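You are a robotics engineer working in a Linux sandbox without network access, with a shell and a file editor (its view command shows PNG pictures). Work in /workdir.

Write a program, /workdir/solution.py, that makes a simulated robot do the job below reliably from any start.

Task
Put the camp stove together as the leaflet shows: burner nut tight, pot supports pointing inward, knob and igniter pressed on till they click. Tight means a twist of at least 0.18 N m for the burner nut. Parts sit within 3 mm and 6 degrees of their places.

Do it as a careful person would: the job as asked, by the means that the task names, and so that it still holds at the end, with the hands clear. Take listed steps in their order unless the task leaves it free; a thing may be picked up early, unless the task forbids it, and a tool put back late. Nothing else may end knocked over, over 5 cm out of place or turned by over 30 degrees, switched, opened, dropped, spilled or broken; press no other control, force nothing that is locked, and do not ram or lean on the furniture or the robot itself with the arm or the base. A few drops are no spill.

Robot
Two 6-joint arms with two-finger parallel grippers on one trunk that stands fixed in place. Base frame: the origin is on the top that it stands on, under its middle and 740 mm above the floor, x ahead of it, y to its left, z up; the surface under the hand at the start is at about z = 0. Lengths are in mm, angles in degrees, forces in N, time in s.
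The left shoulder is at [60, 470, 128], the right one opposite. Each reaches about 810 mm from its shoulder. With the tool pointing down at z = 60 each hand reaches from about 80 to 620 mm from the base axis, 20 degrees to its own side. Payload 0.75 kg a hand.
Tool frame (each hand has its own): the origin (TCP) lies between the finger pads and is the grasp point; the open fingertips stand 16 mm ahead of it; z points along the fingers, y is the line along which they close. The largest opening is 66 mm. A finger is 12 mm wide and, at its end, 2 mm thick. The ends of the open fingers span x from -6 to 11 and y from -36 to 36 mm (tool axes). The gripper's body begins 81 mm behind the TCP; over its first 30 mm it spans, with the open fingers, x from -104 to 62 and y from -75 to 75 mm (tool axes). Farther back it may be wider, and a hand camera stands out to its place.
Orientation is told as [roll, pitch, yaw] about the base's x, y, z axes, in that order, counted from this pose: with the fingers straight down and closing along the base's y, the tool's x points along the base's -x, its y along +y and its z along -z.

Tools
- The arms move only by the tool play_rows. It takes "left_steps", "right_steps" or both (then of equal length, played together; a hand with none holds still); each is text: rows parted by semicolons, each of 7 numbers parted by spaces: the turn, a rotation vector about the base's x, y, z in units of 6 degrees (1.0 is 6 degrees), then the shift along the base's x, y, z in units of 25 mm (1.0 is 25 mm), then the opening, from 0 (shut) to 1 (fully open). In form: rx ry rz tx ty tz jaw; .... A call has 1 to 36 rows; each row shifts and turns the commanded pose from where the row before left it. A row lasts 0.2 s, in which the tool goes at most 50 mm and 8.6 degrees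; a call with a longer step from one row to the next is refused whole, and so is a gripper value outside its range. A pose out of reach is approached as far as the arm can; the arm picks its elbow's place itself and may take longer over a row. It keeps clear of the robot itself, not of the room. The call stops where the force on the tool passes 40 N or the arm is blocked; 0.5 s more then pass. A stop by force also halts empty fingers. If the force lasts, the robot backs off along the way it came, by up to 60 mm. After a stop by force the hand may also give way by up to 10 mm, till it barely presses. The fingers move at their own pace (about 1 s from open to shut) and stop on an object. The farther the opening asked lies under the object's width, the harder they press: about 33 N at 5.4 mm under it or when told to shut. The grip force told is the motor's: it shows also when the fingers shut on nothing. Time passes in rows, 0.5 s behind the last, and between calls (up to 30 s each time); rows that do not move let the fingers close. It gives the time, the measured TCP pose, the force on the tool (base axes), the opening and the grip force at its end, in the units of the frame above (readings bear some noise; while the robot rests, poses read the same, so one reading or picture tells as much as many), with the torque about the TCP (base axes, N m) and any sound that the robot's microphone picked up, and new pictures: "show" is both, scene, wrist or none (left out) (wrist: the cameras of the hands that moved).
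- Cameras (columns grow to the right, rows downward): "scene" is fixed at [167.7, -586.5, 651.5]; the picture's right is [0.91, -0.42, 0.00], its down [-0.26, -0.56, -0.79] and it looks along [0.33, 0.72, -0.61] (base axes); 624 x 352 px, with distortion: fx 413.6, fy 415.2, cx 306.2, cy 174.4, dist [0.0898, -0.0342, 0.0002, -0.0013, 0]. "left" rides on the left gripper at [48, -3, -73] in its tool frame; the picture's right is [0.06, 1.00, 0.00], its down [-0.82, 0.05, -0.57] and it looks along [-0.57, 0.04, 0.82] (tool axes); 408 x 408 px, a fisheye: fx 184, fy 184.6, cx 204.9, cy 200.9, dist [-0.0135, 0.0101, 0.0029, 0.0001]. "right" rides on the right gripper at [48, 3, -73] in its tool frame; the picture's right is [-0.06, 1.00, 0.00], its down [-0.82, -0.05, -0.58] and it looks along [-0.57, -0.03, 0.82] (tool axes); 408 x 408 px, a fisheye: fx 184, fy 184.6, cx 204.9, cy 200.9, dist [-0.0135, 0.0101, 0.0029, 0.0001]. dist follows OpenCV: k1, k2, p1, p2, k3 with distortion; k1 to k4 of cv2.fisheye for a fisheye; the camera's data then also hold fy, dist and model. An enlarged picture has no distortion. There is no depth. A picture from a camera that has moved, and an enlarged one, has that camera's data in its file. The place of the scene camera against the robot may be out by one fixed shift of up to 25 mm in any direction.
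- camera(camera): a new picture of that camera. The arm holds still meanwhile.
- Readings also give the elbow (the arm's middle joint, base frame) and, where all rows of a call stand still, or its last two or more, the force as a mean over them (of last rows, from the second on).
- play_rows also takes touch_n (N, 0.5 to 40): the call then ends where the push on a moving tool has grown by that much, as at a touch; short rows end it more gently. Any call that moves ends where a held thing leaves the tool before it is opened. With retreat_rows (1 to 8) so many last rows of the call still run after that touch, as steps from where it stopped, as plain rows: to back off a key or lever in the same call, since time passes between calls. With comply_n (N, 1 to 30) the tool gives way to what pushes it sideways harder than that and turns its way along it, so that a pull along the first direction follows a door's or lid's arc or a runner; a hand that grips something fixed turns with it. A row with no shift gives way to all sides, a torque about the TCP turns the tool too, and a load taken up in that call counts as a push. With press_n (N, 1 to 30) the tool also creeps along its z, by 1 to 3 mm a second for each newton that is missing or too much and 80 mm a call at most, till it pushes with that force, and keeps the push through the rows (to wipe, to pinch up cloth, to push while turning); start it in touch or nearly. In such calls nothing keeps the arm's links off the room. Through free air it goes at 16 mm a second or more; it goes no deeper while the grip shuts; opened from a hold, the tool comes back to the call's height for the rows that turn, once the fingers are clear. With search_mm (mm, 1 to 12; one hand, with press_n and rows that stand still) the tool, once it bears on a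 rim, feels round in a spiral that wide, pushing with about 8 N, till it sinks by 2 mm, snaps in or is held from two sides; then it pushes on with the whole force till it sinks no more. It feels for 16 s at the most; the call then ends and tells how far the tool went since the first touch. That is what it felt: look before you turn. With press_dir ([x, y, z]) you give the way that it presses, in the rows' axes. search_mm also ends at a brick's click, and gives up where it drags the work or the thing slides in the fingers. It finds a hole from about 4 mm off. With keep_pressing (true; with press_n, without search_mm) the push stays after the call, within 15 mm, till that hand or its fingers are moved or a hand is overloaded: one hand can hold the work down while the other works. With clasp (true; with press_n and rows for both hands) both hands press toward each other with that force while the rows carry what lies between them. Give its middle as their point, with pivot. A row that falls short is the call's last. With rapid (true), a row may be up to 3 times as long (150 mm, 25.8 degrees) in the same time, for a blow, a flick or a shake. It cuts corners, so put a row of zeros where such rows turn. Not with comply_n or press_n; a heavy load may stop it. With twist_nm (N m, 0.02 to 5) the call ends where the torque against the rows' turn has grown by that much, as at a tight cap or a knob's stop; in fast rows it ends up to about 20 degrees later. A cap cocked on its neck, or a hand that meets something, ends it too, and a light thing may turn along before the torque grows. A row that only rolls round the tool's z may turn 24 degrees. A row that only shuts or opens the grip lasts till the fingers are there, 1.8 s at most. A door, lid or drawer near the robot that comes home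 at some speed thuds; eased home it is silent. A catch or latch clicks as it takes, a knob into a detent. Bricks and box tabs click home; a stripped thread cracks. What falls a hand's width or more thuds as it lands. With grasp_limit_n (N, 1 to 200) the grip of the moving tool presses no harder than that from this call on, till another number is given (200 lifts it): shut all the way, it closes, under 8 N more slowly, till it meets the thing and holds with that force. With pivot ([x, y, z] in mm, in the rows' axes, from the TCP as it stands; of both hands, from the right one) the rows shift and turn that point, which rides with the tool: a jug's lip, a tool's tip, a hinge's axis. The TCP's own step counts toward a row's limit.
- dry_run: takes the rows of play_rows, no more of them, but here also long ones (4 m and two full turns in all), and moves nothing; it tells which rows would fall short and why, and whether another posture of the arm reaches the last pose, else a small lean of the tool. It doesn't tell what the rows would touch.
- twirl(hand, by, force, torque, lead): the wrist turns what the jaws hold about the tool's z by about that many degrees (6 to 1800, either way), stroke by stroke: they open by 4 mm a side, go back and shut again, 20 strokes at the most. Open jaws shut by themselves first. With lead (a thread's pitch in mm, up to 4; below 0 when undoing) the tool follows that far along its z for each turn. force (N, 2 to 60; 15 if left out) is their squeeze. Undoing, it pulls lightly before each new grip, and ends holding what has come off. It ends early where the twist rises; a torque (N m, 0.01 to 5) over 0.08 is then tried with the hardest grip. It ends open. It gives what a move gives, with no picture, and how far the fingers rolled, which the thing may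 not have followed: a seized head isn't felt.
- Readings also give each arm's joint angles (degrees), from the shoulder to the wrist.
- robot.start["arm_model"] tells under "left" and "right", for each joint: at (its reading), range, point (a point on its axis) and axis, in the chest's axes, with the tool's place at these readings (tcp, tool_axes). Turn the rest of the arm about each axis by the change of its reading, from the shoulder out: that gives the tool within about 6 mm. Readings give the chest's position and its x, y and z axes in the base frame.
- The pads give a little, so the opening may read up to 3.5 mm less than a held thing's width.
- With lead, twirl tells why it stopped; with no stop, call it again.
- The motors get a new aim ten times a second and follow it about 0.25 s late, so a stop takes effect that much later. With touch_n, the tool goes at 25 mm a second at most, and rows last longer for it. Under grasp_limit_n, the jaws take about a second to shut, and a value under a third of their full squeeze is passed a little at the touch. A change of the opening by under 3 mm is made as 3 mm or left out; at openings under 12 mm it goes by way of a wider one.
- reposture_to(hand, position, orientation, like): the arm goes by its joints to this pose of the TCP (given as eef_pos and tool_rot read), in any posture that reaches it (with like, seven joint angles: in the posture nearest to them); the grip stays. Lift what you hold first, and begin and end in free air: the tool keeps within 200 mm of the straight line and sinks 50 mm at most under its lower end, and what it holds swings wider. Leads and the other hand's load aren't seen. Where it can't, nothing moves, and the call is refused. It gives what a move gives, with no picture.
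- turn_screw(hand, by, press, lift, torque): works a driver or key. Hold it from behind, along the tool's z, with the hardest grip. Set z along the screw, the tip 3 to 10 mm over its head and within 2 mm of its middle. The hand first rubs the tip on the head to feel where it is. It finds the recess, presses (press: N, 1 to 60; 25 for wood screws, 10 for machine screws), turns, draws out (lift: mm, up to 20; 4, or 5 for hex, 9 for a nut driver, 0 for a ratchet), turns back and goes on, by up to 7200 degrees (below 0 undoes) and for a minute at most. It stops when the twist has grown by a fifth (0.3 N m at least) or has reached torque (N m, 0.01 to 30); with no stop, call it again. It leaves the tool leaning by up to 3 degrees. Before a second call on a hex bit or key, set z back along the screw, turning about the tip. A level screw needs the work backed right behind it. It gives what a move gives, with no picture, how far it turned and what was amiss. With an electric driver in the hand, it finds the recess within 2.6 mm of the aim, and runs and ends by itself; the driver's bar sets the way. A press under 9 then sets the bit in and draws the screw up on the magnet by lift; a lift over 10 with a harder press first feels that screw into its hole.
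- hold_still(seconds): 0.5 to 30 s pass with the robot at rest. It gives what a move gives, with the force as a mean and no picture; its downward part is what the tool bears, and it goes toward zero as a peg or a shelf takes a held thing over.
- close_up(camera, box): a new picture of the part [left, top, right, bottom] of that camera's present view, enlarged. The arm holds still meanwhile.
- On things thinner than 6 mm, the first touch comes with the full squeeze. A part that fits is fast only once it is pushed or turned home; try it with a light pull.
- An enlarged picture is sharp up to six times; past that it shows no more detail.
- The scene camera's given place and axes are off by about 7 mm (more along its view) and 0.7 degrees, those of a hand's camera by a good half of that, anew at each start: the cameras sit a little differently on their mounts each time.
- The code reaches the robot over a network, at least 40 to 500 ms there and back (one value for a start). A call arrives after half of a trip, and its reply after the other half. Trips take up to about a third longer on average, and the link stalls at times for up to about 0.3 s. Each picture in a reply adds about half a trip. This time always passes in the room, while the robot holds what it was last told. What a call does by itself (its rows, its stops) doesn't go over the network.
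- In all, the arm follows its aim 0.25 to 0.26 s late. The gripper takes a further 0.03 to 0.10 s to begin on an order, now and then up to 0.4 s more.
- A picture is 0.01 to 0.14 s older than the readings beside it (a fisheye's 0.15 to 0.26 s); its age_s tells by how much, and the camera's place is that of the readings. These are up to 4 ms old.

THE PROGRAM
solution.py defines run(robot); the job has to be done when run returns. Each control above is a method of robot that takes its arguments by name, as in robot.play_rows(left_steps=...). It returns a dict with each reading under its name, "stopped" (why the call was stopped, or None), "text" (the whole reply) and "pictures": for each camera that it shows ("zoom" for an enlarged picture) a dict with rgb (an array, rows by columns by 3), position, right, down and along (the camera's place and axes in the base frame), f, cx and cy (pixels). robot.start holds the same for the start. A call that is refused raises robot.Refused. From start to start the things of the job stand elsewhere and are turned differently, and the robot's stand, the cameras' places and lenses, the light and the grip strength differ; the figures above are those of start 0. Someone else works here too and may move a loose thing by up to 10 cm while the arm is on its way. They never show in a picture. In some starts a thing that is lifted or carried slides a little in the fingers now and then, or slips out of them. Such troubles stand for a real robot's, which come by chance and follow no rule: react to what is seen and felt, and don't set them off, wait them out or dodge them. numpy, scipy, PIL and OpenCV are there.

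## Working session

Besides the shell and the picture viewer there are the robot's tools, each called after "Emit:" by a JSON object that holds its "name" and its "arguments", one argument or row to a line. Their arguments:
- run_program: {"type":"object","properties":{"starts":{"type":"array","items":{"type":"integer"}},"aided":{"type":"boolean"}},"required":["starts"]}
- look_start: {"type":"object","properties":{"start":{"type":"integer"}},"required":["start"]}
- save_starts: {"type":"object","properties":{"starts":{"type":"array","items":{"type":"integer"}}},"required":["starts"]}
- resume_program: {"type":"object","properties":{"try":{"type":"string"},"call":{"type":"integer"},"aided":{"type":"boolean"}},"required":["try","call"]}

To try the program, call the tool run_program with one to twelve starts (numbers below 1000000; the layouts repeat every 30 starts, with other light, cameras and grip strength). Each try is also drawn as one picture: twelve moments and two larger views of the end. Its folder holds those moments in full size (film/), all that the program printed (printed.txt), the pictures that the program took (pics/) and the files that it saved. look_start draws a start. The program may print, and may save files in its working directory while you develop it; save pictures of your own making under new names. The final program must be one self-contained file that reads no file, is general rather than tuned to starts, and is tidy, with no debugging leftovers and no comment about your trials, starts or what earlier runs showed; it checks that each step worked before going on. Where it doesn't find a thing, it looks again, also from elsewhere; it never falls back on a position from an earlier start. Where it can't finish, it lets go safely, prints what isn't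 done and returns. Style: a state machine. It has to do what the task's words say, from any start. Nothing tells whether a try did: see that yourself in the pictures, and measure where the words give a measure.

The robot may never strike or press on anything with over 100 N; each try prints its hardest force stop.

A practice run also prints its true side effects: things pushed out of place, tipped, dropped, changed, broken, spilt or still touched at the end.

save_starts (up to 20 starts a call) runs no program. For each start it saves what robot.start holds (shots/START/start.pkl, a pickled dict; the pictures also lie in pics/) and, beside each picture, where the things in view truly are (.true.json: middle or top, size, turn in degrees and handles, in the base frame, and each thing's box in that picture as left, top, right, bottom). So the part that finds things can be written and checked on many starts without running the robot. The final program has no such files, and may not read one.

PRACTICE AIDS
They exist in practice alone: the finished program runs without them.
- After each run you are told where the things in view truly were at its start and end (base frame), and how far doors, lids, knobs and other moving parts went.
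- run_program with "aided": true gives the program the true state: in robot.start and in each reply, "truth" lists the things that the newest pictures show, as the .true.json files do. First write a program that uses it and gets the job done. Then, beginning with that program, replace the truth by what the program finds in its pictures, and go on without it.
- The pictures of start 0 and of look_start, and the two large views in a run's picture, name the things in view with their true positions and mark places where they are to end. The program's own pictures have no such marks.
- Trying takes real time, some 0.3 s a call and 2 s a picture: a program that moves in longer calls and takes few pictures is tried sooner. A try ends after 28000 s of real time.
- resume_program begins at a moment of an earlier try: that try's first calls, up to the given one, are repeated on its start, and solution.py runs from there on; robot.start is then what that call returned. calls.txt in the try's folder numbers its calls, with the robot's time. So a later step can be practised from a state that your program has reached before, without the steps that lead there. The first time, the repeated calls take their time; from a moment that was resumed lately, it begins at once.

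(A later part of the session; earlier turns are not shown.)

```bash
cd /workdir && cat src/50_scene.py
```

```text
# ------------------------------------------------------- what stands where

@dataclass(eq=False)
class Piece:
    """A thing of the job, and what is known about it."""
    shape: object
    seats: list = ()
    carrier: object = None      # the arm or piece that it rides on; None on the table
    place: np.ndarray = None    # its pose on the carrier
    lost: bool = True
    seat: Seat = None           # the seat that it has been put on
    firm: bool = False          # it needs no more pressing or screwing
    home: bool = False          # and it has been seen to sit right
    misses: int = 0             # looks in a row that did not find it

    @property
    def pose(self):
        return self.place if self.carrier is None else self.carrier.pose @ self.place

    @property
    def solids(self):
        return [solid.moved(self.pose) for solid in self.shape.solids]

    @property
    def loose(self):
        return self.carrier is None and isinstance(self.shape, Turned)

    @property
    def clearance(self):
        """How far above its seat it is."""
        return origin(self.place)[2] - origin(self.seat.pose)[2]

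    def ride(self, carrier, pose):
        self.carrier, self.place = carrier, pose if carrier is None else inverse(carrier.pose) @ pose
        self.lost = False

    def slide_to(self, seen):
        """Takes over the place and yaw at which it was seen; it stays level and at its height."""
        pose = self.pose
        turn = to_vector(seen @ inverse(pose))[2]
        self.ride(self.carrier, shift(*(origin(seen) - origin(pose))[:2]) @ turned_about(origin(pose), (0, 0, turn), pose))

    def put_on(self, stove, seat, height=0.0):
        self.ride(stove, stove.pose @ seat.pose @ shift(z=max(height, 0)))
        self.seat = seat

    def lose(self):
        """It is not where it was thought to be."""
        self.carrier, self.place = None, self.pose
        self.lost, self.seat, self.firm, self.home = True, None, False, False


class Scene:
    """The things on the table, and the ways to find them in pictures."""

    def __init__(self):
        self.stove, self.block, self.leaflet = Piece(STOVE), Piece(BLOCK), Piece(LEAFLET)
        self.parts = [Piece(shape, seats) for shape, seats in STEPS]
        self.nut, self.igniter = (self.alike(shape)[0] for shape in (NUT, IGNITER))
        self.supports = self.alike(SUPPORT)
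        for support, slot in zip(self.supports, BLOCK.slots):
            support.carrier, support.place, support.lost = self.block, slot, False

    def alike(self, shape):
        return [part for part in self.parts if part.shape is shape]

    def before(self, part):
        return self.parts[:self.parts.index(part)]

    def riders(self, carrier):
        return [part for part in self.parts if part.carrier is carrier]

    def known(self, but=()):
        return [piece for piece in [self.stove, self.block, self.leaflet] + self.parts
                if not piece.lost and piece not in but and not (piece.carrier is self.block and self.block.lost)]

    def solids(self, but=()):
        return ROBOT + [solid for piece in self.known(but) for solid in piece.solids]

    def free_seats(self, part):
        taken = [other.seat for other in self.parts]
        return [seat for seat in part.seats if seat not in taken]

    def due(self):
        """The part of the first step that is not done; of like parts, one that is in hand or on its seat."""
        waiting = [part for part in self.parts if not part.home]
        alike = [part for part in waiting if part.shape is waiting[0].shape]
        return min(alike, key=lambda part: (not isinstance(part.carrier, Arm), part.seat is None, part.lost), default=None)

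    def missing(self):
        return [piece for piece in [self.stove, self.block] + self.parts if piece.lost]

    def blockers(self, piece):
        """What may hide a piece, apart from itself."""
        return [solid for solid in self.solids(but=[piece]) if solid.distance(origin(piece.pose)) < 200]

    # Finding a thing near where it is expected

    def _match(self, arm, piece, expected, reach, **doubts):
        view = arm.look_at(carry(expected, piece.shape.landmarks), reach + 3)
        match = view.match_resting(piece.shape, expected, self.blockers(piece), reach, **doubts)
        piece.misses = 0 if match.share > piece.shape.least_share else piece.misses + 1
        if piece.misses:
            if piece.seat is None or piece.misses > 3:
                (self.block if piece.carrier is self.block else piece).lose()
            raise Trouble(f"the {piece.shape.name} is not seen where it was")
        return match.pose

    def locate(self, arm, piece, reach, swivel, carrier_too=True):
        """Looks at a piece and gives its pose as this arm sees it."""
        if piece.seat:
            return self.locate_on(arm, piece, self.locate(arm, self.stove, reach, swivel) if carrier_too else self.stove.pose)
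        upright_round = isinstance(piece.shape, Turned) and not piece.shape.lying
        pose = self._match(arm, piece, piece.pose, reach, swivel=0 if upright_round else swivel)
        if piece.carrier is self.block:
            self.block.slide_to(pose @ inverse(piece.place))
        else:
            piece.slide_to(pose)
        return pose

    def locate_on(self, arm, part, stove):
        """Looks at a part on its seat, given the stove's pose as this arm sees it."""
        pose = self._match(arm, part, stove @ part.place, 2.5, sag=2.0, rise=8)
        part.put_on(self.stove, part.seat, origin(inverse(stove @ part.seat.pose) @ pose)[2])
        return pose

    def see_in_hand(self, arm, part, reach):
        """Looks how a held part sits in the fingers, which close along its y axis; tells if it was made out."""
        view = arm.look_at(carry(part.pose, part.shape.landmarks), reach + 4)
        expected = view.tool @ part.place
        blockers = None if part.shape is SUPPORT else self.blockers(part)   # its narrow face shows between the pads
        best = view.match(expected, part.shape.edges, (reach, 1.5, reach), (1, 4, 1, reach, 1.5, reach), blockers=blockers)
        if best.share < 0.8:
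            for turn in range(-24, 25, 6):
                slid = view.match(expected, part.shape.edges, (12, 1.5, 12), (1, 20, 1, 12, 1.5, 12), [(0, turn, 0)], blockers)
                if slid.share > best.share + 0.06 and slid.found > best.found:
                    best = slid
        part.misses = 0 if best.share > part.shape.least_share else part.misses + 1
        if not part.misses:
            part.place = inverse(view.tool) @ best.pose
        return not part.misses

    # Seeking in a wide picture; each find is confirmed in an enlarged one

    def seek(self, view, piece):
        if piece is self.stove:
            self._seek_stove(view)
        elif piece is self.block:
            self._seek_block(view)
        elif isinstance(piece.shape, Turned):
            self._seek_part(view, piece)

    @staticmethod
    def spot_stove(view, yaws=range(0, 360, 10)):
        """The stove's rough pose in a wide picture, or None."""
        score, pose = view.seek(Colour.GREEN, STOVE.top, footprint(STOVE.solids[:2], 10), 140, yaws)
        return pose if score > 0.62 else None

    def sight_stove(self, arm, rough):
        """An enlarged view of the stove and its match, for an arm that may be far from where it is read."""
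        view = arm.look_at(carry(rough, STOVE.landmarks), 20)
        self.stove.place = rough
        return view, view.match_resting(STOVE, rough, self.blockers(self.stove), 18, swivel=9, sag=4, rise=22)

    def _seek_stove(self, view):
        rough = self.spot_stove(view)
        if rough is not None:
            match = self.sight_stove(view.arm, rough)[1]
            if match.share > STOVE.least_share:
                self.stove.slide_to(match.pose)

    def _seek_block(self, view):
        supports = self.riders(self.block)
        tops = [box((-31, -3.5, 60), (11, 3.5, 80)).moved(support.place) for support in supports]
        first = self.block.place is None
        yaws = np.arange(0, 180, 5) if first else bearing(self.block.place[:3, 0]) + np.arange(-45, 46, 5)
        score, pose = view.seek(Colour.GREY, 79.5, footprint(tops, 76), 70, yaws, self.solids())
        if score < 0.42:
            return
        if first:
            # The supports look the same from both sides; the block's long end has a hole.
            pose = max(pose, pose @ about_z(180), key=lambda side: view.hole_in_wood(side, BLOCK.hole))
        slot = min((support.place for support in supports), key=lambda place: view.eye_in(pose @ place)[1] ** 2)
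        close = view.arm.look_at(carry(pose @ slot, SUPPORT.landmarks), 14)
        match = close.match_resting(SUPPORT, pose @ slot, [BLOCK.solids[0].moved(pose)], 8, swivel=6, sag=1.5, rise=8)
        if match.share < SUPPORT.least_share:
            return
        if first and view.hole_in_wood(pose, BLOCK.hole) < 0.25 and self.block.misses < 3:
            self.block.misses += 1
        else:
            self.block.place = pose
            self.block.slide_to(match.pose @ inverse(slot))

    def _seek_part(self, view, part):
        shape = part.shape
        height = shape.radius + 2 if shape.lying else shape.height - 1
        outline = footprint([solid.moved(shape.rest) for solid in shape.solids], height)
        yaws = range(0, 360, 30) if shape.lying else (0,)
        score, place = view.seek(shape.colour, height, outline, 30, yaws, self.solids())
        if score < 0.42:
            return
        close = view.arm.look_at(carry(place @ shape.rest, shape.landmarks), 14)
        alike = [other for other in self.parts if other.carrier is None and isinstance(other.shape, Turned)
                 and other.shape.colour == shape.colour and abs(other.shape.radius - shape.radius) < 2]
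        guesses = [place @ about_z(yaw) @ shape.rest for yaw in (range(0, 360, 45) if shape.lying else (0,))]
        blockers, fits = self.solids(but=alike), []
        for other in alike:
            for guess in guesses:
                match = close.match_resting(other.shape, guess, blockers, 12, swivel=12 * shape.lying, sag=1.0)
                fits.append((match.share * close.paint_share(other.shape, match.pose, blockers), match, other, guess))
        worth, match, other, guess = max(fits, key=lambda fit: fit[0])
        if worth > 0.35 and match.share > other.shape.least_share:
            news = other.lost
            other.place = guess
            other.slide_to(match.pose)
            if part.lost and news:
                self._seek_part(view, part)

    def find_leaflet(self, views):
        """Finds the leaflet's stand by where the table is covered in all of these wide pictures."""
        cells = map_cells(np.arange(420, 750, CELL), np.arange(-560, 560, CELL), 0.0)
        labels = np.array([view.labels_at(cells) for view in views])
        table = (labels == Colour.WOOD).any(0).astype(np.float32)
        covered = (labels != Colour.HIDDEN).any(0) - table
        front = footprint([box((0, -210, -9), (90, 210, 9))], 0)
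        score, pose = best_place(cells, covered - table, table, front, 230, range(-20, 21, 2))
        if score > 0.9:
            self.leaflet.ride(None, pose)
            for piece in self.known(but=[self.leaflet]):
                if piece.carrier is None and self.leaflet.solids[0].distance(origin(piece.pose) * (1, 1, 0)) < 0:
                    piece.place, piece.lost = None, True    # it was only one of the leaflet's pictures
```

```bash
cd /workdir && cat src/60_planner.py
```

```text
# ---------------------------------------------------------------- planning

TRAVEL_HEIGHT = 120.0   # hands and their loads pass over all but the leaflet at this height
WIND = 150.0            # the wrist turns the nut from minus this angle to this angle
DETOUR = 4.0            # what it costs to put a part down elsewhere first
DRAGGING = 2.5          # what it costs to drag the stove
HOPELESS = 25.0         # what a step counts that no hand can do


@dataclass(frozen=True)
class Stance:
    """How a hand stands at a thing."""
    arm: Arm
    grip: Grip
    spin: np.ndarray        # of the grip about the thing's axis
    tool: np.ndarray
    cost: float
    in_way: Piece = None    # a loose part that has to go first


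@dataclass(frozen=True)
class Move:
    """A piece is taken in one stance and brought to another, at a seat or on the table.

    Without a second stance, it is on its seat already and is to be screwed or pressed home.
    """
    piece: Piece
    take: Stance
    put: Stance
    seat: Seat = None

    @property
    def cost(self):
        return self.take.grip.cost + self.take.cost + self.put.cost


def cheapest(options):
    return min(filter(None, options), key=lambda option: option.cost, default=None)


def effort(arm, tools, rise):
    """What it costs an arm to stand at each of these poses and to rise from there; infinite if it cannot."""
    raised = shift(z=rise) @ tools
    joints, slack = arm.joints_for(tools), np.minimum(arm.slack(tools), arm.slack(raised))
    steady = np.abs(arm.joints_for(raised) - joints).max(-1) < 45
    cost = (np.clip(1 - slack / 12, 0, 1) + (joints[..., 3] / 90) ** 2 + 0.4 * (joints[..., 5] / 170) ** 2
            + 8 * np.abs(tools[..., 2, 1]))
    return np.where((slack > 0) & steady, cost, np.inf)


def room(tools, width, solids):
    """The room between the solids and the hand at each pose; 1 is ample, and at 0 they touch."""
    points, radii = hand_balls(width)
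    places = points @ tools[:, :3, :3].transpose(0, 2, 1) + tools[:, None, :3, 3]
    gaps = np.min([solid.distance(places) for solid in solids], axis=0) - radii
    return (gaps / np.minimum(2 + 0.6 * (TIP_Z - points[:, 2]), 14)).min(-1)


def pinch(rooms):
    return np.where(rooms > 0.3, 3 * np.clip(1 - rooms, 0, 1) ** 2, np.inf)


def rise_at(piece, seat=None):
    """How far the hand must be able to go straight up from a piece."""
    return max(piece.shape.bite, seat.entry if seat else 0) + 12


class Planner:
    """Chooses hands, grips, places and ways."""

    def __init__(self, scene, arms):
        self.scene, self.arms = scene, arms
        self.failures = []      # the stances in which something went wrong

    # Stances

    def _crowding(self, piece, tools):
        """What the hand's surroundings cost at each pose, and the loose part that is in its way there."""
        width, middle = opening_for(piece.shape), origin(tools[0])
        others = [other for other in self.scene.known(but=[piece]) if not isinstance(other.carrier, Arm)]
        fixed = ROBOT + [solid for other in others if not other.loose for solid in other.solids]
        costs = pinch(room(tools, width, [TABLE] + [solid for solid in fixed if solid.distance(middle) < 260]))
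        in_way = np.full(len(tools), None)
        for other in others:
            if other.loose and length(origin(other.pose) - middle) < 220:
                extra = pinch(room(tools, width, other.solids))
                in_way[np.isinf(extra)] = other
                costs += np.minimum(extra, DETOUR + 2)
        return costs, in_way

    def _shunning(self, arm, tools):
        """What each pose costs for being like one in which something went wrong."""
        costs = np.zeros(len(tools))
        for failure in self.failures:
            if failure.arm is arm:
                near = length(tools[:, :3, 3] - origin(failure.tool)) < 30
                costs += 0.7 * near * np.clip(1 - angle_between(tools, failure.tool) / 50, 0, 1)
        return costs

    def _around(self, arm, piece, grip, pose, seat=None):
        """The arm's stances with this grip all round a piece at this pose."""
        tools = pose @ piece.shape.spins @ inverse(grip.held)
        costs = effort(arm, tools, rise_at(piece, seat))
        usable = costs < 8
        if not usable.any():
            return []
        spins, tools = piece.shape.spins[usable], tools[usable]
        crowding, in_way = self._crowding(piece, tools)
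        costs = costs[usable] + crowding + self._shunning(arm, tools)
        return [Stance(arm, grip, spins[k], tools[k], costs[k], in_way[k]) for k in np.flatnonzero(np.isfinite(costs))]

    def stance(self, arm, piece, grip, pose, seat=None):
        return cheapest(self._around(arm, piece, grip, pose, seat))

    def stances(self, piece, pose, seat=None, steepest=180):
        """The best stance of each free arm with each grip that is tilted by no more than steepest."""
        stances = [self.stance(arm, piece, grip, pose, seat) for arm in self.arms for grip in piece.shape.grips
                   if abs(grip.tilt) <= steepest and not self.scene.riders(arm)]
        return list(filter(None, stances))

    def viewpoints(self, part, favourite):
        """Arms and the poses from above which they can look at a part on the stove, the easiest first."""
        options = []
        for arm in self.arms:
            for grip in part.shape.grips:
                tools = part.pose @ part.shape.spins[::5] @ inverse(grip.held)
                costs = effort(arm, tools, rise_at(part)) + grip.cost + 2 * (arm is not favourite)
                options += [(cost, arm, tool) for cost, tool in zip(costs, tools) if cost < 12 and abs(grip.tilt) < 40]
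        return [option[1:] for option in sorted(options, key=lambda option: option[0])]

    def twister(self, arm, nut):
        """The stance in which the arm turns the nut, with the wrist wound back, or None."""
        tools = nut.pose @ ANY_SPIN @ inverse(SPIN_GRIP.held)
        crowding, _ = self._crowding(nut, tools)
        cost = effort(arm, tools, rise_at(nut)).min() + crowding.max()
        if np.isinf(cost):
            return None
        best = np.abs(arm.joints_for(tools)[:, 5] + WIND).argmin()
        return Stance(arm, SPIN_GRIP, ANY_SPIN[best], tools[best], cost + self._shunning(arm, tools)[best])

    def finisher(self, part):
        """The stance from which a part on its seat is best screwed or pressed home, or None."""
        if part.shape is NUT:
            return cheapest(self.twister(arm, part) for arm in self.arms)
        return cheapest(replace(stance, cost=stance.cost + stance.grip.cost + abs(stance.grip.tilt) / 20)
                        for stance in self.stances(part, part.pose, steepest=30))

    # Moves

    def _takes(self, part):
        """The stances in which a part can be taken; for a held part, the one that it is in."""
        if isinstance(part.carrier, Arm):
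            tilt = np.degrees(np.arccos(-part.place[2, 2]))
            return [Stance(part.carrier, Grip(part.place, tilt, 0.0), np.eye(4), part.carrier.pose, 0.0)]
        return self.stances(part, part.pose)

    def _moves(self, piece, takes, pose, seat=None):
        for take in takes:
            put = self.stance(take.arm, piece, take.grip, pose, seat)
            if put:
                yield Move(piece, take, put, seat)

    def delivery(self, parts):
        """The best move that brings one of these like parts to a free seat, or None."""
        moves = []
        for part in parts:
            takes = [take for take in self._takes(part) if abs(take.grip.tilt) < 52]
            for seat in self.scene.free_seats(part):
                moves += self._moves(part, takes, self.scene.stove.pose @ seat.pose, seat)
        return cheapest(moves)

    def _spots(self, part, keep_clear):
        """Free places on the table, each with what its narrowness and distance cost."""
        cells = map_cells(np.arange(130, 470, 20), np.arange(-380, 390, 20), 8.0).reshape(-1, 3)
        solids = self.scene.solids(but=[part]) + keep_clear
        gaps = np.min([solid.distance(cells) for solid in solids], axis=0) - part.shape.radius
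        farthest = np.max([length(cells - arm.shoulder) for arm in self.arms], axis=0)
        costs = np.clip(70 - gaps, 0, None) / 25 + np.clip(farthest - 540, 0, None) / 100
        spots = []
        for index in np.argsort(costs):
            if gaps[index] > 25 and len(spots) < 24 and all(length(cells[index] - other) > 45 for other, _ in spots):
                spots.append((cells[index], costs[index]))
        return spots

    def relay(self, part, keep_clear=(), limit=np.inf):
        """The best move that puts a part down at a free place, counting its way on to its seat.

        Gives None unless both together cost less than the limit.
        """
        takes = sorted((take for take in self._takes(part) if not take.in_way), key=lambda take: take.cost)
        seat = part.seats[0]
        puts = self.stances(replace(part, carrier=None), self.scene.stove.pose @ seat.pose, seat, steepest=45)
        best, least = None, limit
        for cell, cost in self._spots(part, list(keep_clear)) if takes else ():
            for yaw in range(0, 360, 30) if part.shape.lying else (0,):
                pose = standing(*cell[:2], yaw) @ part.shape.rest
                onward = cheapest(self._moves(part, puts, pose))
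                total = cost + (onward.cost if onward else HOPELESS)
                if total < least:
                    move = cheapest(move for move in self._moves(part, takes, pose) if not move.put.in_way)
                    if move and total + move.cost < least:
                        best, least = move, total + move.cost
        return best

    # The stove's place

    def _burden(self, part, seat, places):
        """What a step would cost by reach alone, with the stove at each of these places."""
        def put(arm, grip):
            tools = (places @ seat.pose)[:, None] @ part.shape.spins[::2] @ inverse(grip.held)
            return effort(arm, tools, rise_at(part, seat)).min(1)

        puts = {(arm, grip): grip.cost + put(arm, grip)
                for arm in self.arms for grip in part.shape.grips if abs(grip.tilt) <= 45}
        anyhow = np.min(list(puts.values()), axis=0)
        ways = [anyhow + (HOPELESS if part.shape is SUPPORT else DETOUR)]
        if part not in self.scene.known() or part.seat or isinstance(part.carrier, Arm):
            ways.append(anyhow)
        else:
            ways += [take.cost + puts[take.arm, take.grip] for take in self.stances(part, part.pose, steepest=45)]
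        cost = np.min(ways, axis=0)
        if seat.perch:
            finishing = [SPIN_GRIP] if part.shape is NUT else [grip for grip in part.shape.grips if 0 <= grip.tilt <= 20]
            cost += np.min([grip.cost + put(arm, grip) for arm in self.arms for grip in finishing], axis=0)
        return np.minimum(cost, HOPELESS + length(places[:, :2, 3] - (250, 0)) / 50)

    def _cramping(self, place):
        """What it would cost to get at the igniter and its hole with the stove at this place and built up."""
        if self.scene.igniter.seat:
            return 0.0
        future = Scene()
        future.block, future.leaflet = self.scene.block, self.scene.leaflet
        future.stove.ride(None, place)
        planner, igniter = Planner(future, self.arms), future.igniter
        for part in future.before(igniter):
            part.put_on(future.stove, future.free_seats(part)[0])
        seat = igniter.seats[0]
        stances = [cheapest(planner.stance(arm, igniter, grip, place @ seat.pose, seat)
                            for arm in self.arms for grip in IGNITER.grips if -50 < grip.tilt < -35)]
        if not self.scene.igniter.lost:
            stances.append(cheapest(planner.stances(igniter, self.scene.igniter.pose)))
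        return sum(stance.cost if stance else HOPELESS for stance in stances)

    def _burdens(self, places):
        """What the remaining steps would cost at each place: those before the nut, and the others."""
        early, late = np.zeros((2, len(places)))
        sockets = iter(self.scene.free_seats(self.scene.supports[0]))
        for part in self.scene.parts:
            if not part.firm:
                seat = part.seat or (next(sockets) if part.shape is SUPPORT else part.seats[0])
                total = early if part in self.scene.before(self.scene.nut) else late
                total += self._burden(part, seat, places)
        return early, late

    def _in_path(self, place):
        """The pieces that the stove would meet on its straight way to a place."""
        start = self.scene.stove.pose
        way = np.linspace(0, 1, 16)[:, None, None] * (origin(place) - origin(start))
        points = carry(start, STOVE.landmarks * (1, 1, 0.3)) + way

        def met(solids):
            gaps = np.min([solid.distance(points) for solid in solids], axis=(0, 2))
            return gaps.min() < min(18, gaps[0] - 2)

        others = [other for other in self.scene.known(but=[self.scene.stove]) if other.carrier is None]
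        return [other for other in others if met(other.solids)] + [None] * bool(met(ROBOT))

    def drag(self):
        """The move that drags the stove to a better place, or clears its way there; None if it is best left."""
        stove, nut = self.scene.stove, self.scene.nut
        ways = map_cells(np.arange(175, 430, 15), np.arange(-190, 120, 15), 0.0).reshape(-1, 3) - origin(stove.pose)
        ways = np.vstack([np.zeros(3), ways[length(ways) > 25]])
        places = np.array([shift(*way) @ stove.pose for way in ways])
        early, late = self._burdens(places)
        # While earlier steps are due, a second drag can still mend the later ones.
        cap = late.min() + DRAGGING + 3.5 if not all(part.firm for part in self.scene.before(nut)) else np.inf
        bounds = early + np.minimum(late, cap) + length(ways) / 150

        def burden(index):
            return early[index] + min(late[index] + self._cramping(places[index]), cap) + length(ways[index]) / 150

        best, least = None, burden(0) - DRAGGING
        handle = nut if nut.carrier is stove else stove
        if bounds.min() >= least:
            return None
        takes = [take for arm in self.arms for grip in handle.shape.grips
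                 for take in self._around(arm, handle, grip, handle.pose) if not take.in_way]
        for index in np.argsort(bounds)[:150]:
            if bounds[index] >= least:
                break
            met = self._in_path(places[index])
            if bounds[index] + DETOUR * len(met) >= least or not all(other and other.loose for other in met):
                continue
            move = self._dragging(handle, takes, ways[index])
            cost = burden(index) + DETOUR * len(met) + move.cost / 2 if move else np.inf
            if cost < least:
                best, least = (move, met, ways[index]), cost
        if best is None:
            return None
        move, met, way = best
        swept = [solid.moved(shift(*share * way)) for solid in stove.solids[:2] for share in np.linspace(0, 1, 6)]
        return self.relay(met[0], swept) if met else move

    @staticmethod
    def _dragging(handle, takes, way):
        """The best move in which the hand keeps its orientation all along this way, or None.

        The pull should lie along the line on which the fingers close; across it, the handle creeps out of them.
        """
        moves = []
        takes = [replace(take, cost=take.cost + 6 * (1 - np.dot(take.tool[:3, 1], unit(way)) ** 2)) for take in takes]
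        for take in sorted(takes, key=lambda take: take.cost + take.grip.cost)[:24]:
            tools = np.array([shift(*share * way) @ take.tool for share in np.linspace(0, 1, 5)])
            cost = effort(take.arm, tools, rise_at(handle)).max()
            if np.isfinite(cost) and np.abs(np.diff(take.arm.joints_for(tools), axis=0)).max() < 45:
                moves.append(Move(handle, take, replace(take, tool=tools[-1], cost=cost)))
        return cheapest(moves)

    def next_move(self, part):
        """What to do next so that this part, or one like it, gets home; None if no hand can do anything."""
        held = isinstance(part.carrier, Arm)
        if held and part.misses > 1 and part.shape is not SUPPORT:
            return self.relay(part)     # it sits askew in the fingers, and is best taken anew
        move = None if held else self.drag()
        if move:
            return move
        if part.seat:
            stance = self.finisher(part)
            move = stance and Move(part, stance, None, part.seat)
        else:
            move = self.delivery([part] if held else [other for other in self.scene.known()
                                                      if other.shape is part.shape and not other.seat])
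            if part.shape is not SUPPORT and (move is None or move.cost > DETOUR + 2):
                move = self.relay(part, limit=move.cost - DETOUR - 1 if move else np.inf if held else HOPELESS) or move
        if move is None:
            return None
        crowded = [stance for stance in (move.take, move.put) if stance and stance.in_way]
        return self.clearing(crowded[0]) if crowded else move

    def clearing(self, stance):
        """The move that takes away the loose part that is in a stance's way, or None."""
        return self.relay(stance.in_way, [cylinder(110, 0, 50, *origin(stance.tool)[:2])])

    # Ways

    def _lowest(self, arm, tools):
        """The height of the lowest point of the hand and its load at each pose."""
        points = [hand_balls(OPENING)[0]] + [carry(part.place, part.shape.landmarks) for part in self.scene.riders(arm)]
        return (tools[..., 2, :3] @ np.vstack(points).T).min(-1) + tools[..., 2, 3]

    def ascent(self, arm, pose):
        """From a pose to the height for travel: straight up while the arm reaches, then leaning outward."""
        ups = [shift(z=z) @ pose for z in np.linspace(max(0, TRAVEL_HEIGHT - self._lowest(arm, pose)), 0, 12)]
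        axis = about_z(arm.azimuth(origin(pose)))[:3, 1]
        leaning = [turned_about(origin(ups[0]), -angle * axis, ups[0]) for angle in range(0, 60, 4)]

        def reached(other):
            return arm.slack(other) > 0 and np.abs(arm.joints_for(other) - arm.joints_for(pose)).max() < 100

        straight = next(filter(reached, ups), pose)
        return [pose, straight, next(filter(reached, leaning), straight)]

    def route(self, arm, goal):
        """Joint angles that take the hand up, across and down to a pose."""
        def lines(poses):
            return [joints for a, b in pairwise(poses) if not np.allclose(a, b, atol=0.01) for joints in arm.line(a, b, 22)]

        def tucked(pose):
            return standing(*arm.shoulder[:2], arm.azimuth(origin(pose))) @ shift(300, 0, 250) @ pointing_down(0)

        up, down = self.ascent(arm, arm.pose), self.ascent(arm, goal)[::-1]
        start, end = up[-1], down[0]
        tall = ROBOT + ([] if self.scene.leaflet.lost else self.scene.leaflet.solids)
        ways = []
        for stops in ([], [tucked(start)], [tucked(end)], [tucked(start), tucked(end)]):
            across = [joints for a, b in pairwise([start] + stops + [end]) for joints in arm.swing(a, b)]
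            tools = np.array([start] + [arm.pose_at(joints) for joints in across])
            ease = np.minimum(room(tools, OPENING, tall), (self._lowest(arm, tools) - TRAVEL_HEIGHT + 28) / 14)
            ways.append((min(ease.min() / max(min(1.0, 0.8 * ease[0], 0.8 * ease[-1]), 0.1), 1.0), across))
        return lines(up) + max(ways, key=lambda way: way[0])[1] + lines(down)
```

```bash
cd /workdir && cat src/70_job.py
```

```text
# ----------------------------------------------------------------- the job

TIGHT = 0.27            # N m: the twist that is asked for, and a margin for the wrist's friction
MOST_ATTEMPTS = 16      # plans for one step
MOST_ROUNDS = 5         # searches of the whole table for one thing
MOST_STROKES = 14       # of the wrist on the nut
MOST_TAPS = 24          # on a seat's mouth, with a new look after every third

# Places for looking over the table: x, y toward the arm's own side, and tilt.
LOOKOUTS = [(230, 110, -10), (340, 110, 0), (400, 110, 20), (400, 320, 20), (340, 320, 0), (230, 320, -10)]
# How they are varied from one round to the next: x, y, z and yaw.
ROUNDS = [(0, 0, 250, 0), (-50, -70, 215, 0), (-20, 70, 230, -35), (-60, 0, 280, 35), (0, -40, 190, -20)]
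# Views of the stove that show an arm's errors: how much nearer, how far round, z, yaw and tilt.
CALIBRATION_VIEWS = [(110, 0, 230, 0, 0), (0, 0, 170, 0, 0), (130, 0, 150, 0, 20),
                     (0, -3, 150, 110, 0), (0, 3, 150, -110, 0)]


class State(Enum):
    PREPARE = auto()
    PLAN = auto()
    SURVEY = auto()
    CALIBRATE = auto()
    GRIP = auto()
    LIFT = auto()
    APPROACH = auto()
    ALIGN = auto()
    TAP = auto()
    LOWER = auto()
    SET_DOWN = auto()
    DRAG = auto()
    RUN_DOWN = auto()
    REWIND = auto()
    TIGHTEN = auto()
    PRESS = auto()
    CHECK = auto()
    RECOVER = auto()
    FINISH = auto()
    DONE = auto()


class Job:
    """The state machine. Each state is a method of its name that gives the next state or raises Trouble."""

    def __init__(self, robot):
        self.link = Link(robot)
        self.arms = [Arm(self.link, side) for side in ("left", "right")]
        self.scene = Scene()
        self.planner = Planner(self.scene, self.arms)
        self.arm = self.arms[0]     # the one at work; the other one is parked
        self.prepared = self.calibrated = self.inspected = False
        self.move = None
        self.work = None            # the state that follows the grip
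        self.goal = None            # the held part's pose on its seat, as the arm at work sees it
        self.drift = np.zeros(3)    # how far the hand tends to stray on its way down to the seat
        self.attempts = self.rounds = self.checks = self.taps = self.strokes = self.pulls = 0

    def run(self):
        state = State.PREPARE
        while state is not State.DONE:
            try:
                state = getattr(self, state.name.lower())()
            except (Trouble, ValueError) as trouble:
                print(f"{state.name.lower()}: {trouble}")
                state = {State.RECOVER: State.PLAN, State.FINISH: State.DONE}.get(state, State.RECOVER)
        undone = [part.shape.name for part in self.scene.parts if not part.home]
        print(f"Not done: {', '.join(undone)}." if undone else "The stove is put together.")

    # What several states share

    def park(self, arm, ahead=0):
        point = np.array([280 + ahead, 430 * arm.sign, 230])
        arm.follow(self.planner.route(arm, shift(*point) @ pointing_down(arm.azimuth(point))), rest=3)

    def travel(self, arm, pose):
        if arm is not self.arm:
            self.park(self.arm)
            self.arm = arm
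        arm.follow(self.planner.route(arm, pose), rest=3)

    def hover(self, arm, pose):
        """Goes to the height for travel over a pose."""
        self.travel(arm, self.planner.ascent(arm, pose)[-1])

    def holds(self, piece):
        return max(piece.shape.width - 4.5, 2.0) < self.arm.width < piece.shape.width + 2

    def let_go(self, piece):
        self.arm.relax()
        self.arm.set_jaw(opening_for(piece.shape))
        self.hover(self.arm, self.arm.pose)

    def raised(self, height):
        """The tool's pose with the held part at this height over its seat."""
        return self.goal @ shift(z=height) @ inverse(self.move.piece.place)

    def held_height(self):
        """How far the held part is above its seat."""
        part = self.move.piece
        if not self.holds(part):
            raise Trouble(f"the {part.shape.name} slipped out")
        return origin(inverse(self.goal) @ part.pose)[2]

    def see_held(self, reach):
        if not self.holds(self.move.piece) or not self.scene.see_in_hand(self.arm, self.move.piece, reach):
            raise Trouble(f"the {self.move.piece.shape.name} is not made out in the fingers")

    @staticmethod
    def vantage(arm, point, nearer, aside, height, yaw, tilt):
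        """A pose for looking at a point of the table, well short of where the leaflet may stand."""
        distance = np.clip(length((point - arm.shoulder)[:2]) - nearer, 190, 530)
        outward = about_y(-max(distance - 460, 0) / 3.5)     # a leaning hand reaches farther
        pose = (standing(*arm.shoulder[:2], arm.azimuth(point) + aside) @ shift(distance, 0, height)
                @ outward @ pointing_down(yaw, tilt))
        pose[0, 3] = min(pose[0, 3], 400)
        return pose

    def lookouts(self, wanted):
        """Arms and their poses for a search: first where the wanted things were last, then all over the table."""
        for piece in wanted:
            if piece.place is not None:
                point = origin(piece.pose)
                arm = min(self.arms, key=lambda arm: length(point - arm.shoulder) + 120 * (arm is not self.arm))
                yield arm, self.vantage(arm, point, *CALIBRATION_VIEWS[0])
        dx, dy, z, yaw = ROUNDS[self.rounds % len(ROUNDS)]
        for arm in sorted(self.arms, key=lambda arm: arm is not self.arm):
            for x, y, tilt in LOOKOUTS:
                yield arm, shift(x + dx, (y + dy) * arm.sign, z) @ pointing_down(yaw * arm.sign, tilt)

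    # The states

    def prepare(self):
        """Parks the arms and finds out where their cameras sit."""
        for arm in self.arms:
            arm.jaw = OPENING
            self.park(arm, ahead=(0, 70, -70)[self.attempts % 3])
        for arm in self.arms:
            arm.find_fingers()
        self.prepared = True
        return State.PLAN

    def plan(self):
        """Decides what comes next."""
        scene = self.scene
        self.move = self.goal = None
        self.attempts += 1
        if self.attempts > MOST_ATTEMPTS or self.rounds >= MOST_ROUNDS:
            return State.FINISH
        if not self.prepared:
            return State.PREPARE
        if not self.calibrated:
            return State.SURVEY if scene.stove.lost else State.CALIBRATE
        if scene.due() is None and not self.inspected:
            self.inspected = True
            for part in scene.parts[scene.parts.index(scene.nut):-1]:
                part.home = False
        part = scene.due()
        if part is None:
            return State.FINISH
        needed = [scene.stove, part] + [scene.block] * (part.carrier is scene.block)
        if any(piece in needed or self.rounds < 2 for piece in scene.missing()):
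            return State.SURVEY
        if part.firm:
            return State.CHECK
        self.move = self.planner.next_move(part)
        if self.move is None:
            if part.loose:
                part.lose()
            raise Trouble(f"no hand can bring the {part.shape.name} home")
        if self.move.put is None:
            self.work = State.RUN_DOWN if part is scene.nut else State.PRESS
        elif self.move.piece is scene.stove or self.move.piece.seat:
            self.work = State.DRAG
        else:
            self.work = State.LIFT
        self.taps = self.strokes = self.pulls = 0
        self.drift = np.zeros(3)
        return State.LIFT if isinstance(self.move.piece.carrier, Arm) else State.GRIP

    def survey(self):
        """Looks over the table for what is missing; before the calibration, for the stove alone."""
        scene = self.scene

        def wanted():
            return [piece for piece in scene.missing() if self.calibrated or piece is scene.stove]

        views = []
        for arm, pose in self.lookouts(wanted()):
            if arm.slack(pose) > 0:
                self.travel(arm, pose)
                views.append(arm.look())
                for piece in wanted():
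                    if piece.lost:
                        scene.seek(views[-1], piece)
            if not wanted() and not (self.calibrated and scene.leaflet.lost):
                break
        if self.calibrated and scene.leaflet.lost:
            scene.find_leaflet(views)
        self.rounds = self.rounds + 1 if wanted() else 0
        return State.PLAN

    def calibrate(self):
        """Shows each camera the stove from several sides, to learn where its arm truly is."""
        stove = self.scene.stove
        calibration = Calibration(self.arms, stove.pose)
        for arm in self.arms:
            sightings = 0
            for numbers in CALIBRATION_VIEWS:
                self.travel(arm, self.vantage(arm, origin(stove.pose), *numbers))
                spotted = None if sightings else self.scene.spot_stove(arm.look(), calibration.place[2:])
                view, match = self.scene.sight_stove(arm, stove.pose if spotted is None else spotted)
                if match.share > STOVE.least_share:
                    sightings += 1
                    calibration.add(view, match)
                stove.ride(None, standing(*calibration.place))
            if sightings < len(CALIBRATION_VIEWS) - 1 or calibration.misfit > 8:
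                stove.lose()
                raise Trouble("the stove is not where it was")
        self.calibrated = True
        return State.PLAN

    def grip(self):
        """Takes hold of the move's piece, looking at it from above and again from close by."""
        piece, stance = self.move.piece, self.move.take
        arm, hold = stance.arm, stance.spin @ inverse(stance.grip.held)
        arm.jaw = OPENING
        self.hover(arm, stance.tool)
        pose = self.scene.locate(arm, piece, 14, swivel=8)
        arm.jaw = opening_for(piece.shape)
        self.travel(arm, shift(z=piece.shape.bite + 9) @ pose @ hold)
        pose = self.scene.locate(arm, piece, 4, swivel=3)
        arm.glide(pose @ hold, step=5, rest=2)
        self.shut_on(piece, pose @ hold)
        if self.work is State.LIFT:
            held = inverse(arm.pose) @ pose @ stance.spin
            held[1, 3] -= carry(held, origin(inverse(stance.grip.held) @ FINGERTIPS))[1]
            piece.ride(arm, arm.pose @ held)
        return self.work

    def shut_on(self, piece, tool):
        self.arm.settle(tool, across=0.8)
        self.arm.set_jaw(0)
        if not self.holds(piece):
            raise Trouble(f"the fingers did not shut on the {piece.shape.name}")

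    def lift(self):
        """Lifts the part, slowly at first, and sees how it sits in the fingers."""
        arm, part = self.move.take.arm, self.move.piece
        if arm is self.arm and origin(part.pose)[2] < 40:
            arm.glide(shift(z=24) @ arm.pose, step=4, rest=0)
        self.hover(arm, arm.pose)
        if self.move.seat or not part.misses:
            self.see_held(5)
        return State.APPROACH if self.move.seat else State.SET_DOWN

    def aim_at_seat(self, stove):
        self.goal = stove @ self.move.seat.pose @ self.move.put.spin

    def approach(self):
        """Carries the part over its seat."""
        scene, entry = self.scene, self.move.seat.entry
        self.aim_at_seat(scene.stove.pose)
        self.hover(self.arm, self.raised(entry + 4))
        self.aim_at_seat(scene.locate(self.arm, scene.stove, 12, swivel=6))
        self.see_held(3)
        self.travel(self.arm, self.raised(entry + 9))
        return State.ALIGN

    def align(self):
        """Looks at the seat and the held part from close by."""
        self.aim_at_seat(self.scene.locate(self.arm, self.scene.stove, 4, swivel=0))
        self.see_held(3)
        return State.TAP

    def tap(self):
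        """Lowers the part gently into the seat's mouth; where it meets the rim instead, it is raised again."""
        arm, part, seat = self.arm, self.move.piece, self.move.seat
        if self.taps >= MOST_TAPS:
            raise Trouble(f"the {part.shape.name} does not go in")
        # Later taps spread out, mostly along the camera's view, in which it judges worst.
        spread = 0.45 * np.sqrt(max(self.taps - 3, 0)) * about_z(137.5 * self.taps)[:3, 0] * (1.6, 0.5, 0)
        target = self.goal[:3, :3] @ spread
        self.taps += 1
        aside, inside = shift(*target - self.drift), max(seat.entry - 3.5, seat.perch + 1.8)
        arm.settle(aside @ self.raised(seat.entry + 3.5), part.place, across=0.7, height=2.0)
        height = np.inf
        for depth in (3, 7, 11):
            arm.glide(aside @ self.raised(max(seat.entry - depth, seat.perch - 1)), step=2.5, rest=2, touching=True)
            before, height = height, self.held_height()
            if height < inside:
                return State.LOWER
            if before - height < 0.8 or (height > seat.entry - 1.2 and arm.push > 4.5):
                break
        self.drift = 0.9 * self.drift + (0.35, 0.35, 0) * (origin(part.pose) - origin(self.goal) - target)
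        arm.glide(shift(*target - self.drift) @ self.raised(seat.entry + 4), step=3, rest=2)
        return State.TAP if self.taps % 3 else State.ALIGN

    def lower(self):
        """Lets the part down onto its seat in stages. If it sticks, or slides in the fingers, it is drawn off."""
        arm, part, seat = self.arm, self.move.piece, self.move.seat
        snaps, before, height = self.link.snaps, np.inf, self.held_height()
        while seat.perch + 2 < height < before - 3:
            stage = arm.line(self.raised(height), self.raised(max(height - 11, seat.perch - 1)), 5)
            arm.follow(stage, rest=2, touching=True)
            before, height = height, self.held_height()
        for force in (3, 8):
            arm.press(self.raised(max(seat.perch - 1, self.held_height() - 3)), part.place, force)
            if self.held_height() < seat.perch + 2:
                break
        hand_height = self.held_height()
        self.scene.see_in_hand(arm, part, 3)
        if self.held_height() > min(seat.entry - 1.8, seat.perch + 5):
            arm.relax()
            arm.glide(shift(z=seat.entry + 9 - min(hand_height, self.held_height())) @ arm.pose, step=3, rest=2)
            self.taps += 3
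            return State.ALIGN
        part.put_on(self.scene.stove, seat, seat.perch)
        part.firm = not seat.perch or self.link.snaps > snaps
        if not part.firm and part is not self.scene.nut and abs(self.move.take.grip.tilt) <= 30:
            return State.PRESS
        self.let_go(part)
        return State.PLAN

    def set_down(self):
        """Puts the part down on a free place of the table."""
        arm, part = self.arm, self.move.piece
        target = self.move.put.tool @ self.move.take.grip.held
        tool = target @ inverse(part.place)
        self.travel(arm, shift(z=14) @ tool)
        arm.glide(shift(z=-2) @ tool, step=3, rest=2, touching=True)
        arm.press(shift(z=-2) @ tool, part.place, 2)
        part.ride(None, target @ inverse(self.move.put.spin))
        self.let_go(part)
        return State.PLAN

    def drag(self):
        """Slides the stove over the table, holding it by its post or nut."""
        arm, stove = self.arm, self.scene.stove
        start, way = arm.pose, origin(self.move.put.tool) - origin(self.move.take.tool)
        path = arm.line(start, shift(*way) @ start, 8)
        arm.follow([joints + arm.strain(joints, FINGERTIPS, 2 * unit(way)) for joints in path], rest=3, touching=True)
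        stove.slide_to(shift(*origin(arm.pose) - origin(start)) @ stove.pose)
        stove.lose()    # it swivels as it is pulled, and has to be found anew
        self.let_go(self.move.piece)
        return State.PLAN

    def run_down(self):
        """One stroke of the wrist on the nut; it ends early where the nut comes to bear."""
        arm, nut = self.arm, self.scene.nut
        arm.press(arm.pose, FINGERTIPS, 5)
        bears = arm.roll(WIND, 10 if nut.clearance < 2.2 else 18, twist_nm=0.08)["stopped"]
        self.work = State.TIGHTEN if bears else State.RUN_DOWN
        return State.REWIND

    def rewind(self):
        """Opens, turns the wrist back and takes the nut anew."""
        arm, nut = self.arm, self.scene.nut
        self.strokes += 1
        if self.strokes > MOST_STROKES:
            raise Trouble("the burner nut does not get tight")
        arm.relax()
        arm.set_jaw(opening_for(NUT))
        arm.roll(-WIND, 22)
        self.scene.locate(arm, self.scene.stove, 4, swivel=27 if nut.clearance < 3 else 9)
        centre = origin(self.scene.locate(arm, nut, 3, swivel=0, carrier_too=False))
        self.goal = standing(*centre[:2], bearing(-arm.pose[:3, 0]), centre[2])
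        self.shut_on(nut, self.goal @ inverse((PULL_GRIP if self.work is State.TIGHTEN else SPIN_GRIP).held))
        return self.work

    def tighten(self):
        """Pulls the nut tight by the wrist's torque. The hand bears down so that the stove does not turn along."""
        arm, nut = self.arm, self.scene.nut
        arm.press(arm.pose, FINGERTIPS, min(11 + 2 * self.pulls, 17))
        self.pulls += 1
        farthest = arm.joints[5] + 32
        while arm.twist < TIGHT and arm.aim[5] < farthest:
            arm.roll(arm.aim[5] + np.clip((TIGHT - arm.twist) / 0.02, 2, 5))
        clear_of_disc = origin(inverse(self.goal) @ arm.pose @ FINGERTIPS)[2] > 1.3
        nut.firm = arm.twist >= TIGHT and clear_of_disc
        if not nut.firm:
            self.work = State.TIGHTEN if arm.twist > TIGHT / 2 else State.RUN_DOWN
            return State.REWIND
        self.let_go(nut)
        self.scene.locate(arm, self.scene.stove, 6, swivel=27)
        return State.PLAN

    def press(self):
        """Pushes a part home on its seat, harder and harder till it clicks if it is one that does."""
        arm, part = self.arm, self.move.piece
        start, snaps = arm.pose, self.link.snaps
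        for force in (8, 14, 19, 24, 28, 31) if part.seat.perch else (6, 10):
            sunk = origin(arm.pose)[2] - origin(start)[2]
            if arm.press(shift(z=sunk - 1) @ start, FINGERTIPS, force)["stopped"] or self.link.snaps > snaps:
                break
        part.firm = not part.seat.perch or self.link.snaps > snaps
        if not part.firm:
            raise Trouble(f"the {part.shape.name} did not click")
        self.let_go(part)
        return State.PLAN

    def check(self):
        """Looks whether the part that is due sits as it should."""
        part = self.scene.due()
        viewpoints = self.planner.viewpoints(part, self.arm)
        if not viewpoints:
            raise Trouble(f"no camera gets near the {part.shape.name}")
        arm, tool = viewpoints[3 * self.checks % len(viewpoints)]
        self.checks += 1
        arm.jaw = OPENING
        self.hover(arm, tool)
        stove = self.scene.locate(arm, self.scene.stove, 8, swivel=6)
        miss = inverse(stove @ part.seat.pose) @ self.scene.locate_on(arm, part, stove)
        # Its top is seen best; the play in its seat lets a tall part lean a little.
        aside = length(carry(miss, (0, 0, part.shape.height))[:2]) - 0.04 * part.shape.height
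        if aside > 2.3 or origin(miss)[2] > 2.8 or lean(miss) > 5:
            part.firm = False
            raise Trouble(f"the {part.shape.name} does not sit right")
        part.home = True
        self.attempts = self.checks = 0
        return State.PLAN

    def recover(self):
        """Finds out what the hand still holds. A part that is in its seat is left there."""
        arm, move, scene = self.arm, self.move, self.scene
        if move:
            self.planner.failures.append(move.put if move.piece.carrier is arm else move.take)
        for part in scene.riders(arm):
            place = None if self.goal is None else origin(inverse(self.goal) @ part.pose)
            if place is not None and length(place[:2]) < 4 and place[2] < move.seat.entry - 3:
                part.put_on(scene.stove, move.seat, move.seat.perch)
            elif not self.holds(part):
                part.lose()
        arm.relax()
        if not scene.riders(arm) and arm.jaw == 0:
            arm.set_jaw(opening_for(move.piece.shape) if move else OPENING)
        arm.glide(self.planner.ascent(arm, arm.pose)[1], step=6, rest=0)
        self.hover(arm, arm.pose)
        return State.PLAN

    def finish(self):
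        """Puts down what is still held and takes the hands clear."""
        for arm in self.arms:
            for part in self.scene.riders(arm):
                self.hover(arm, arm.pose)
                self.move = self.planner.relay(part)
                if self.move:
                    self.set_down()
        self.park(self.arm)
        return State.DONE


def run(robot):
    Job(robot).run()
```

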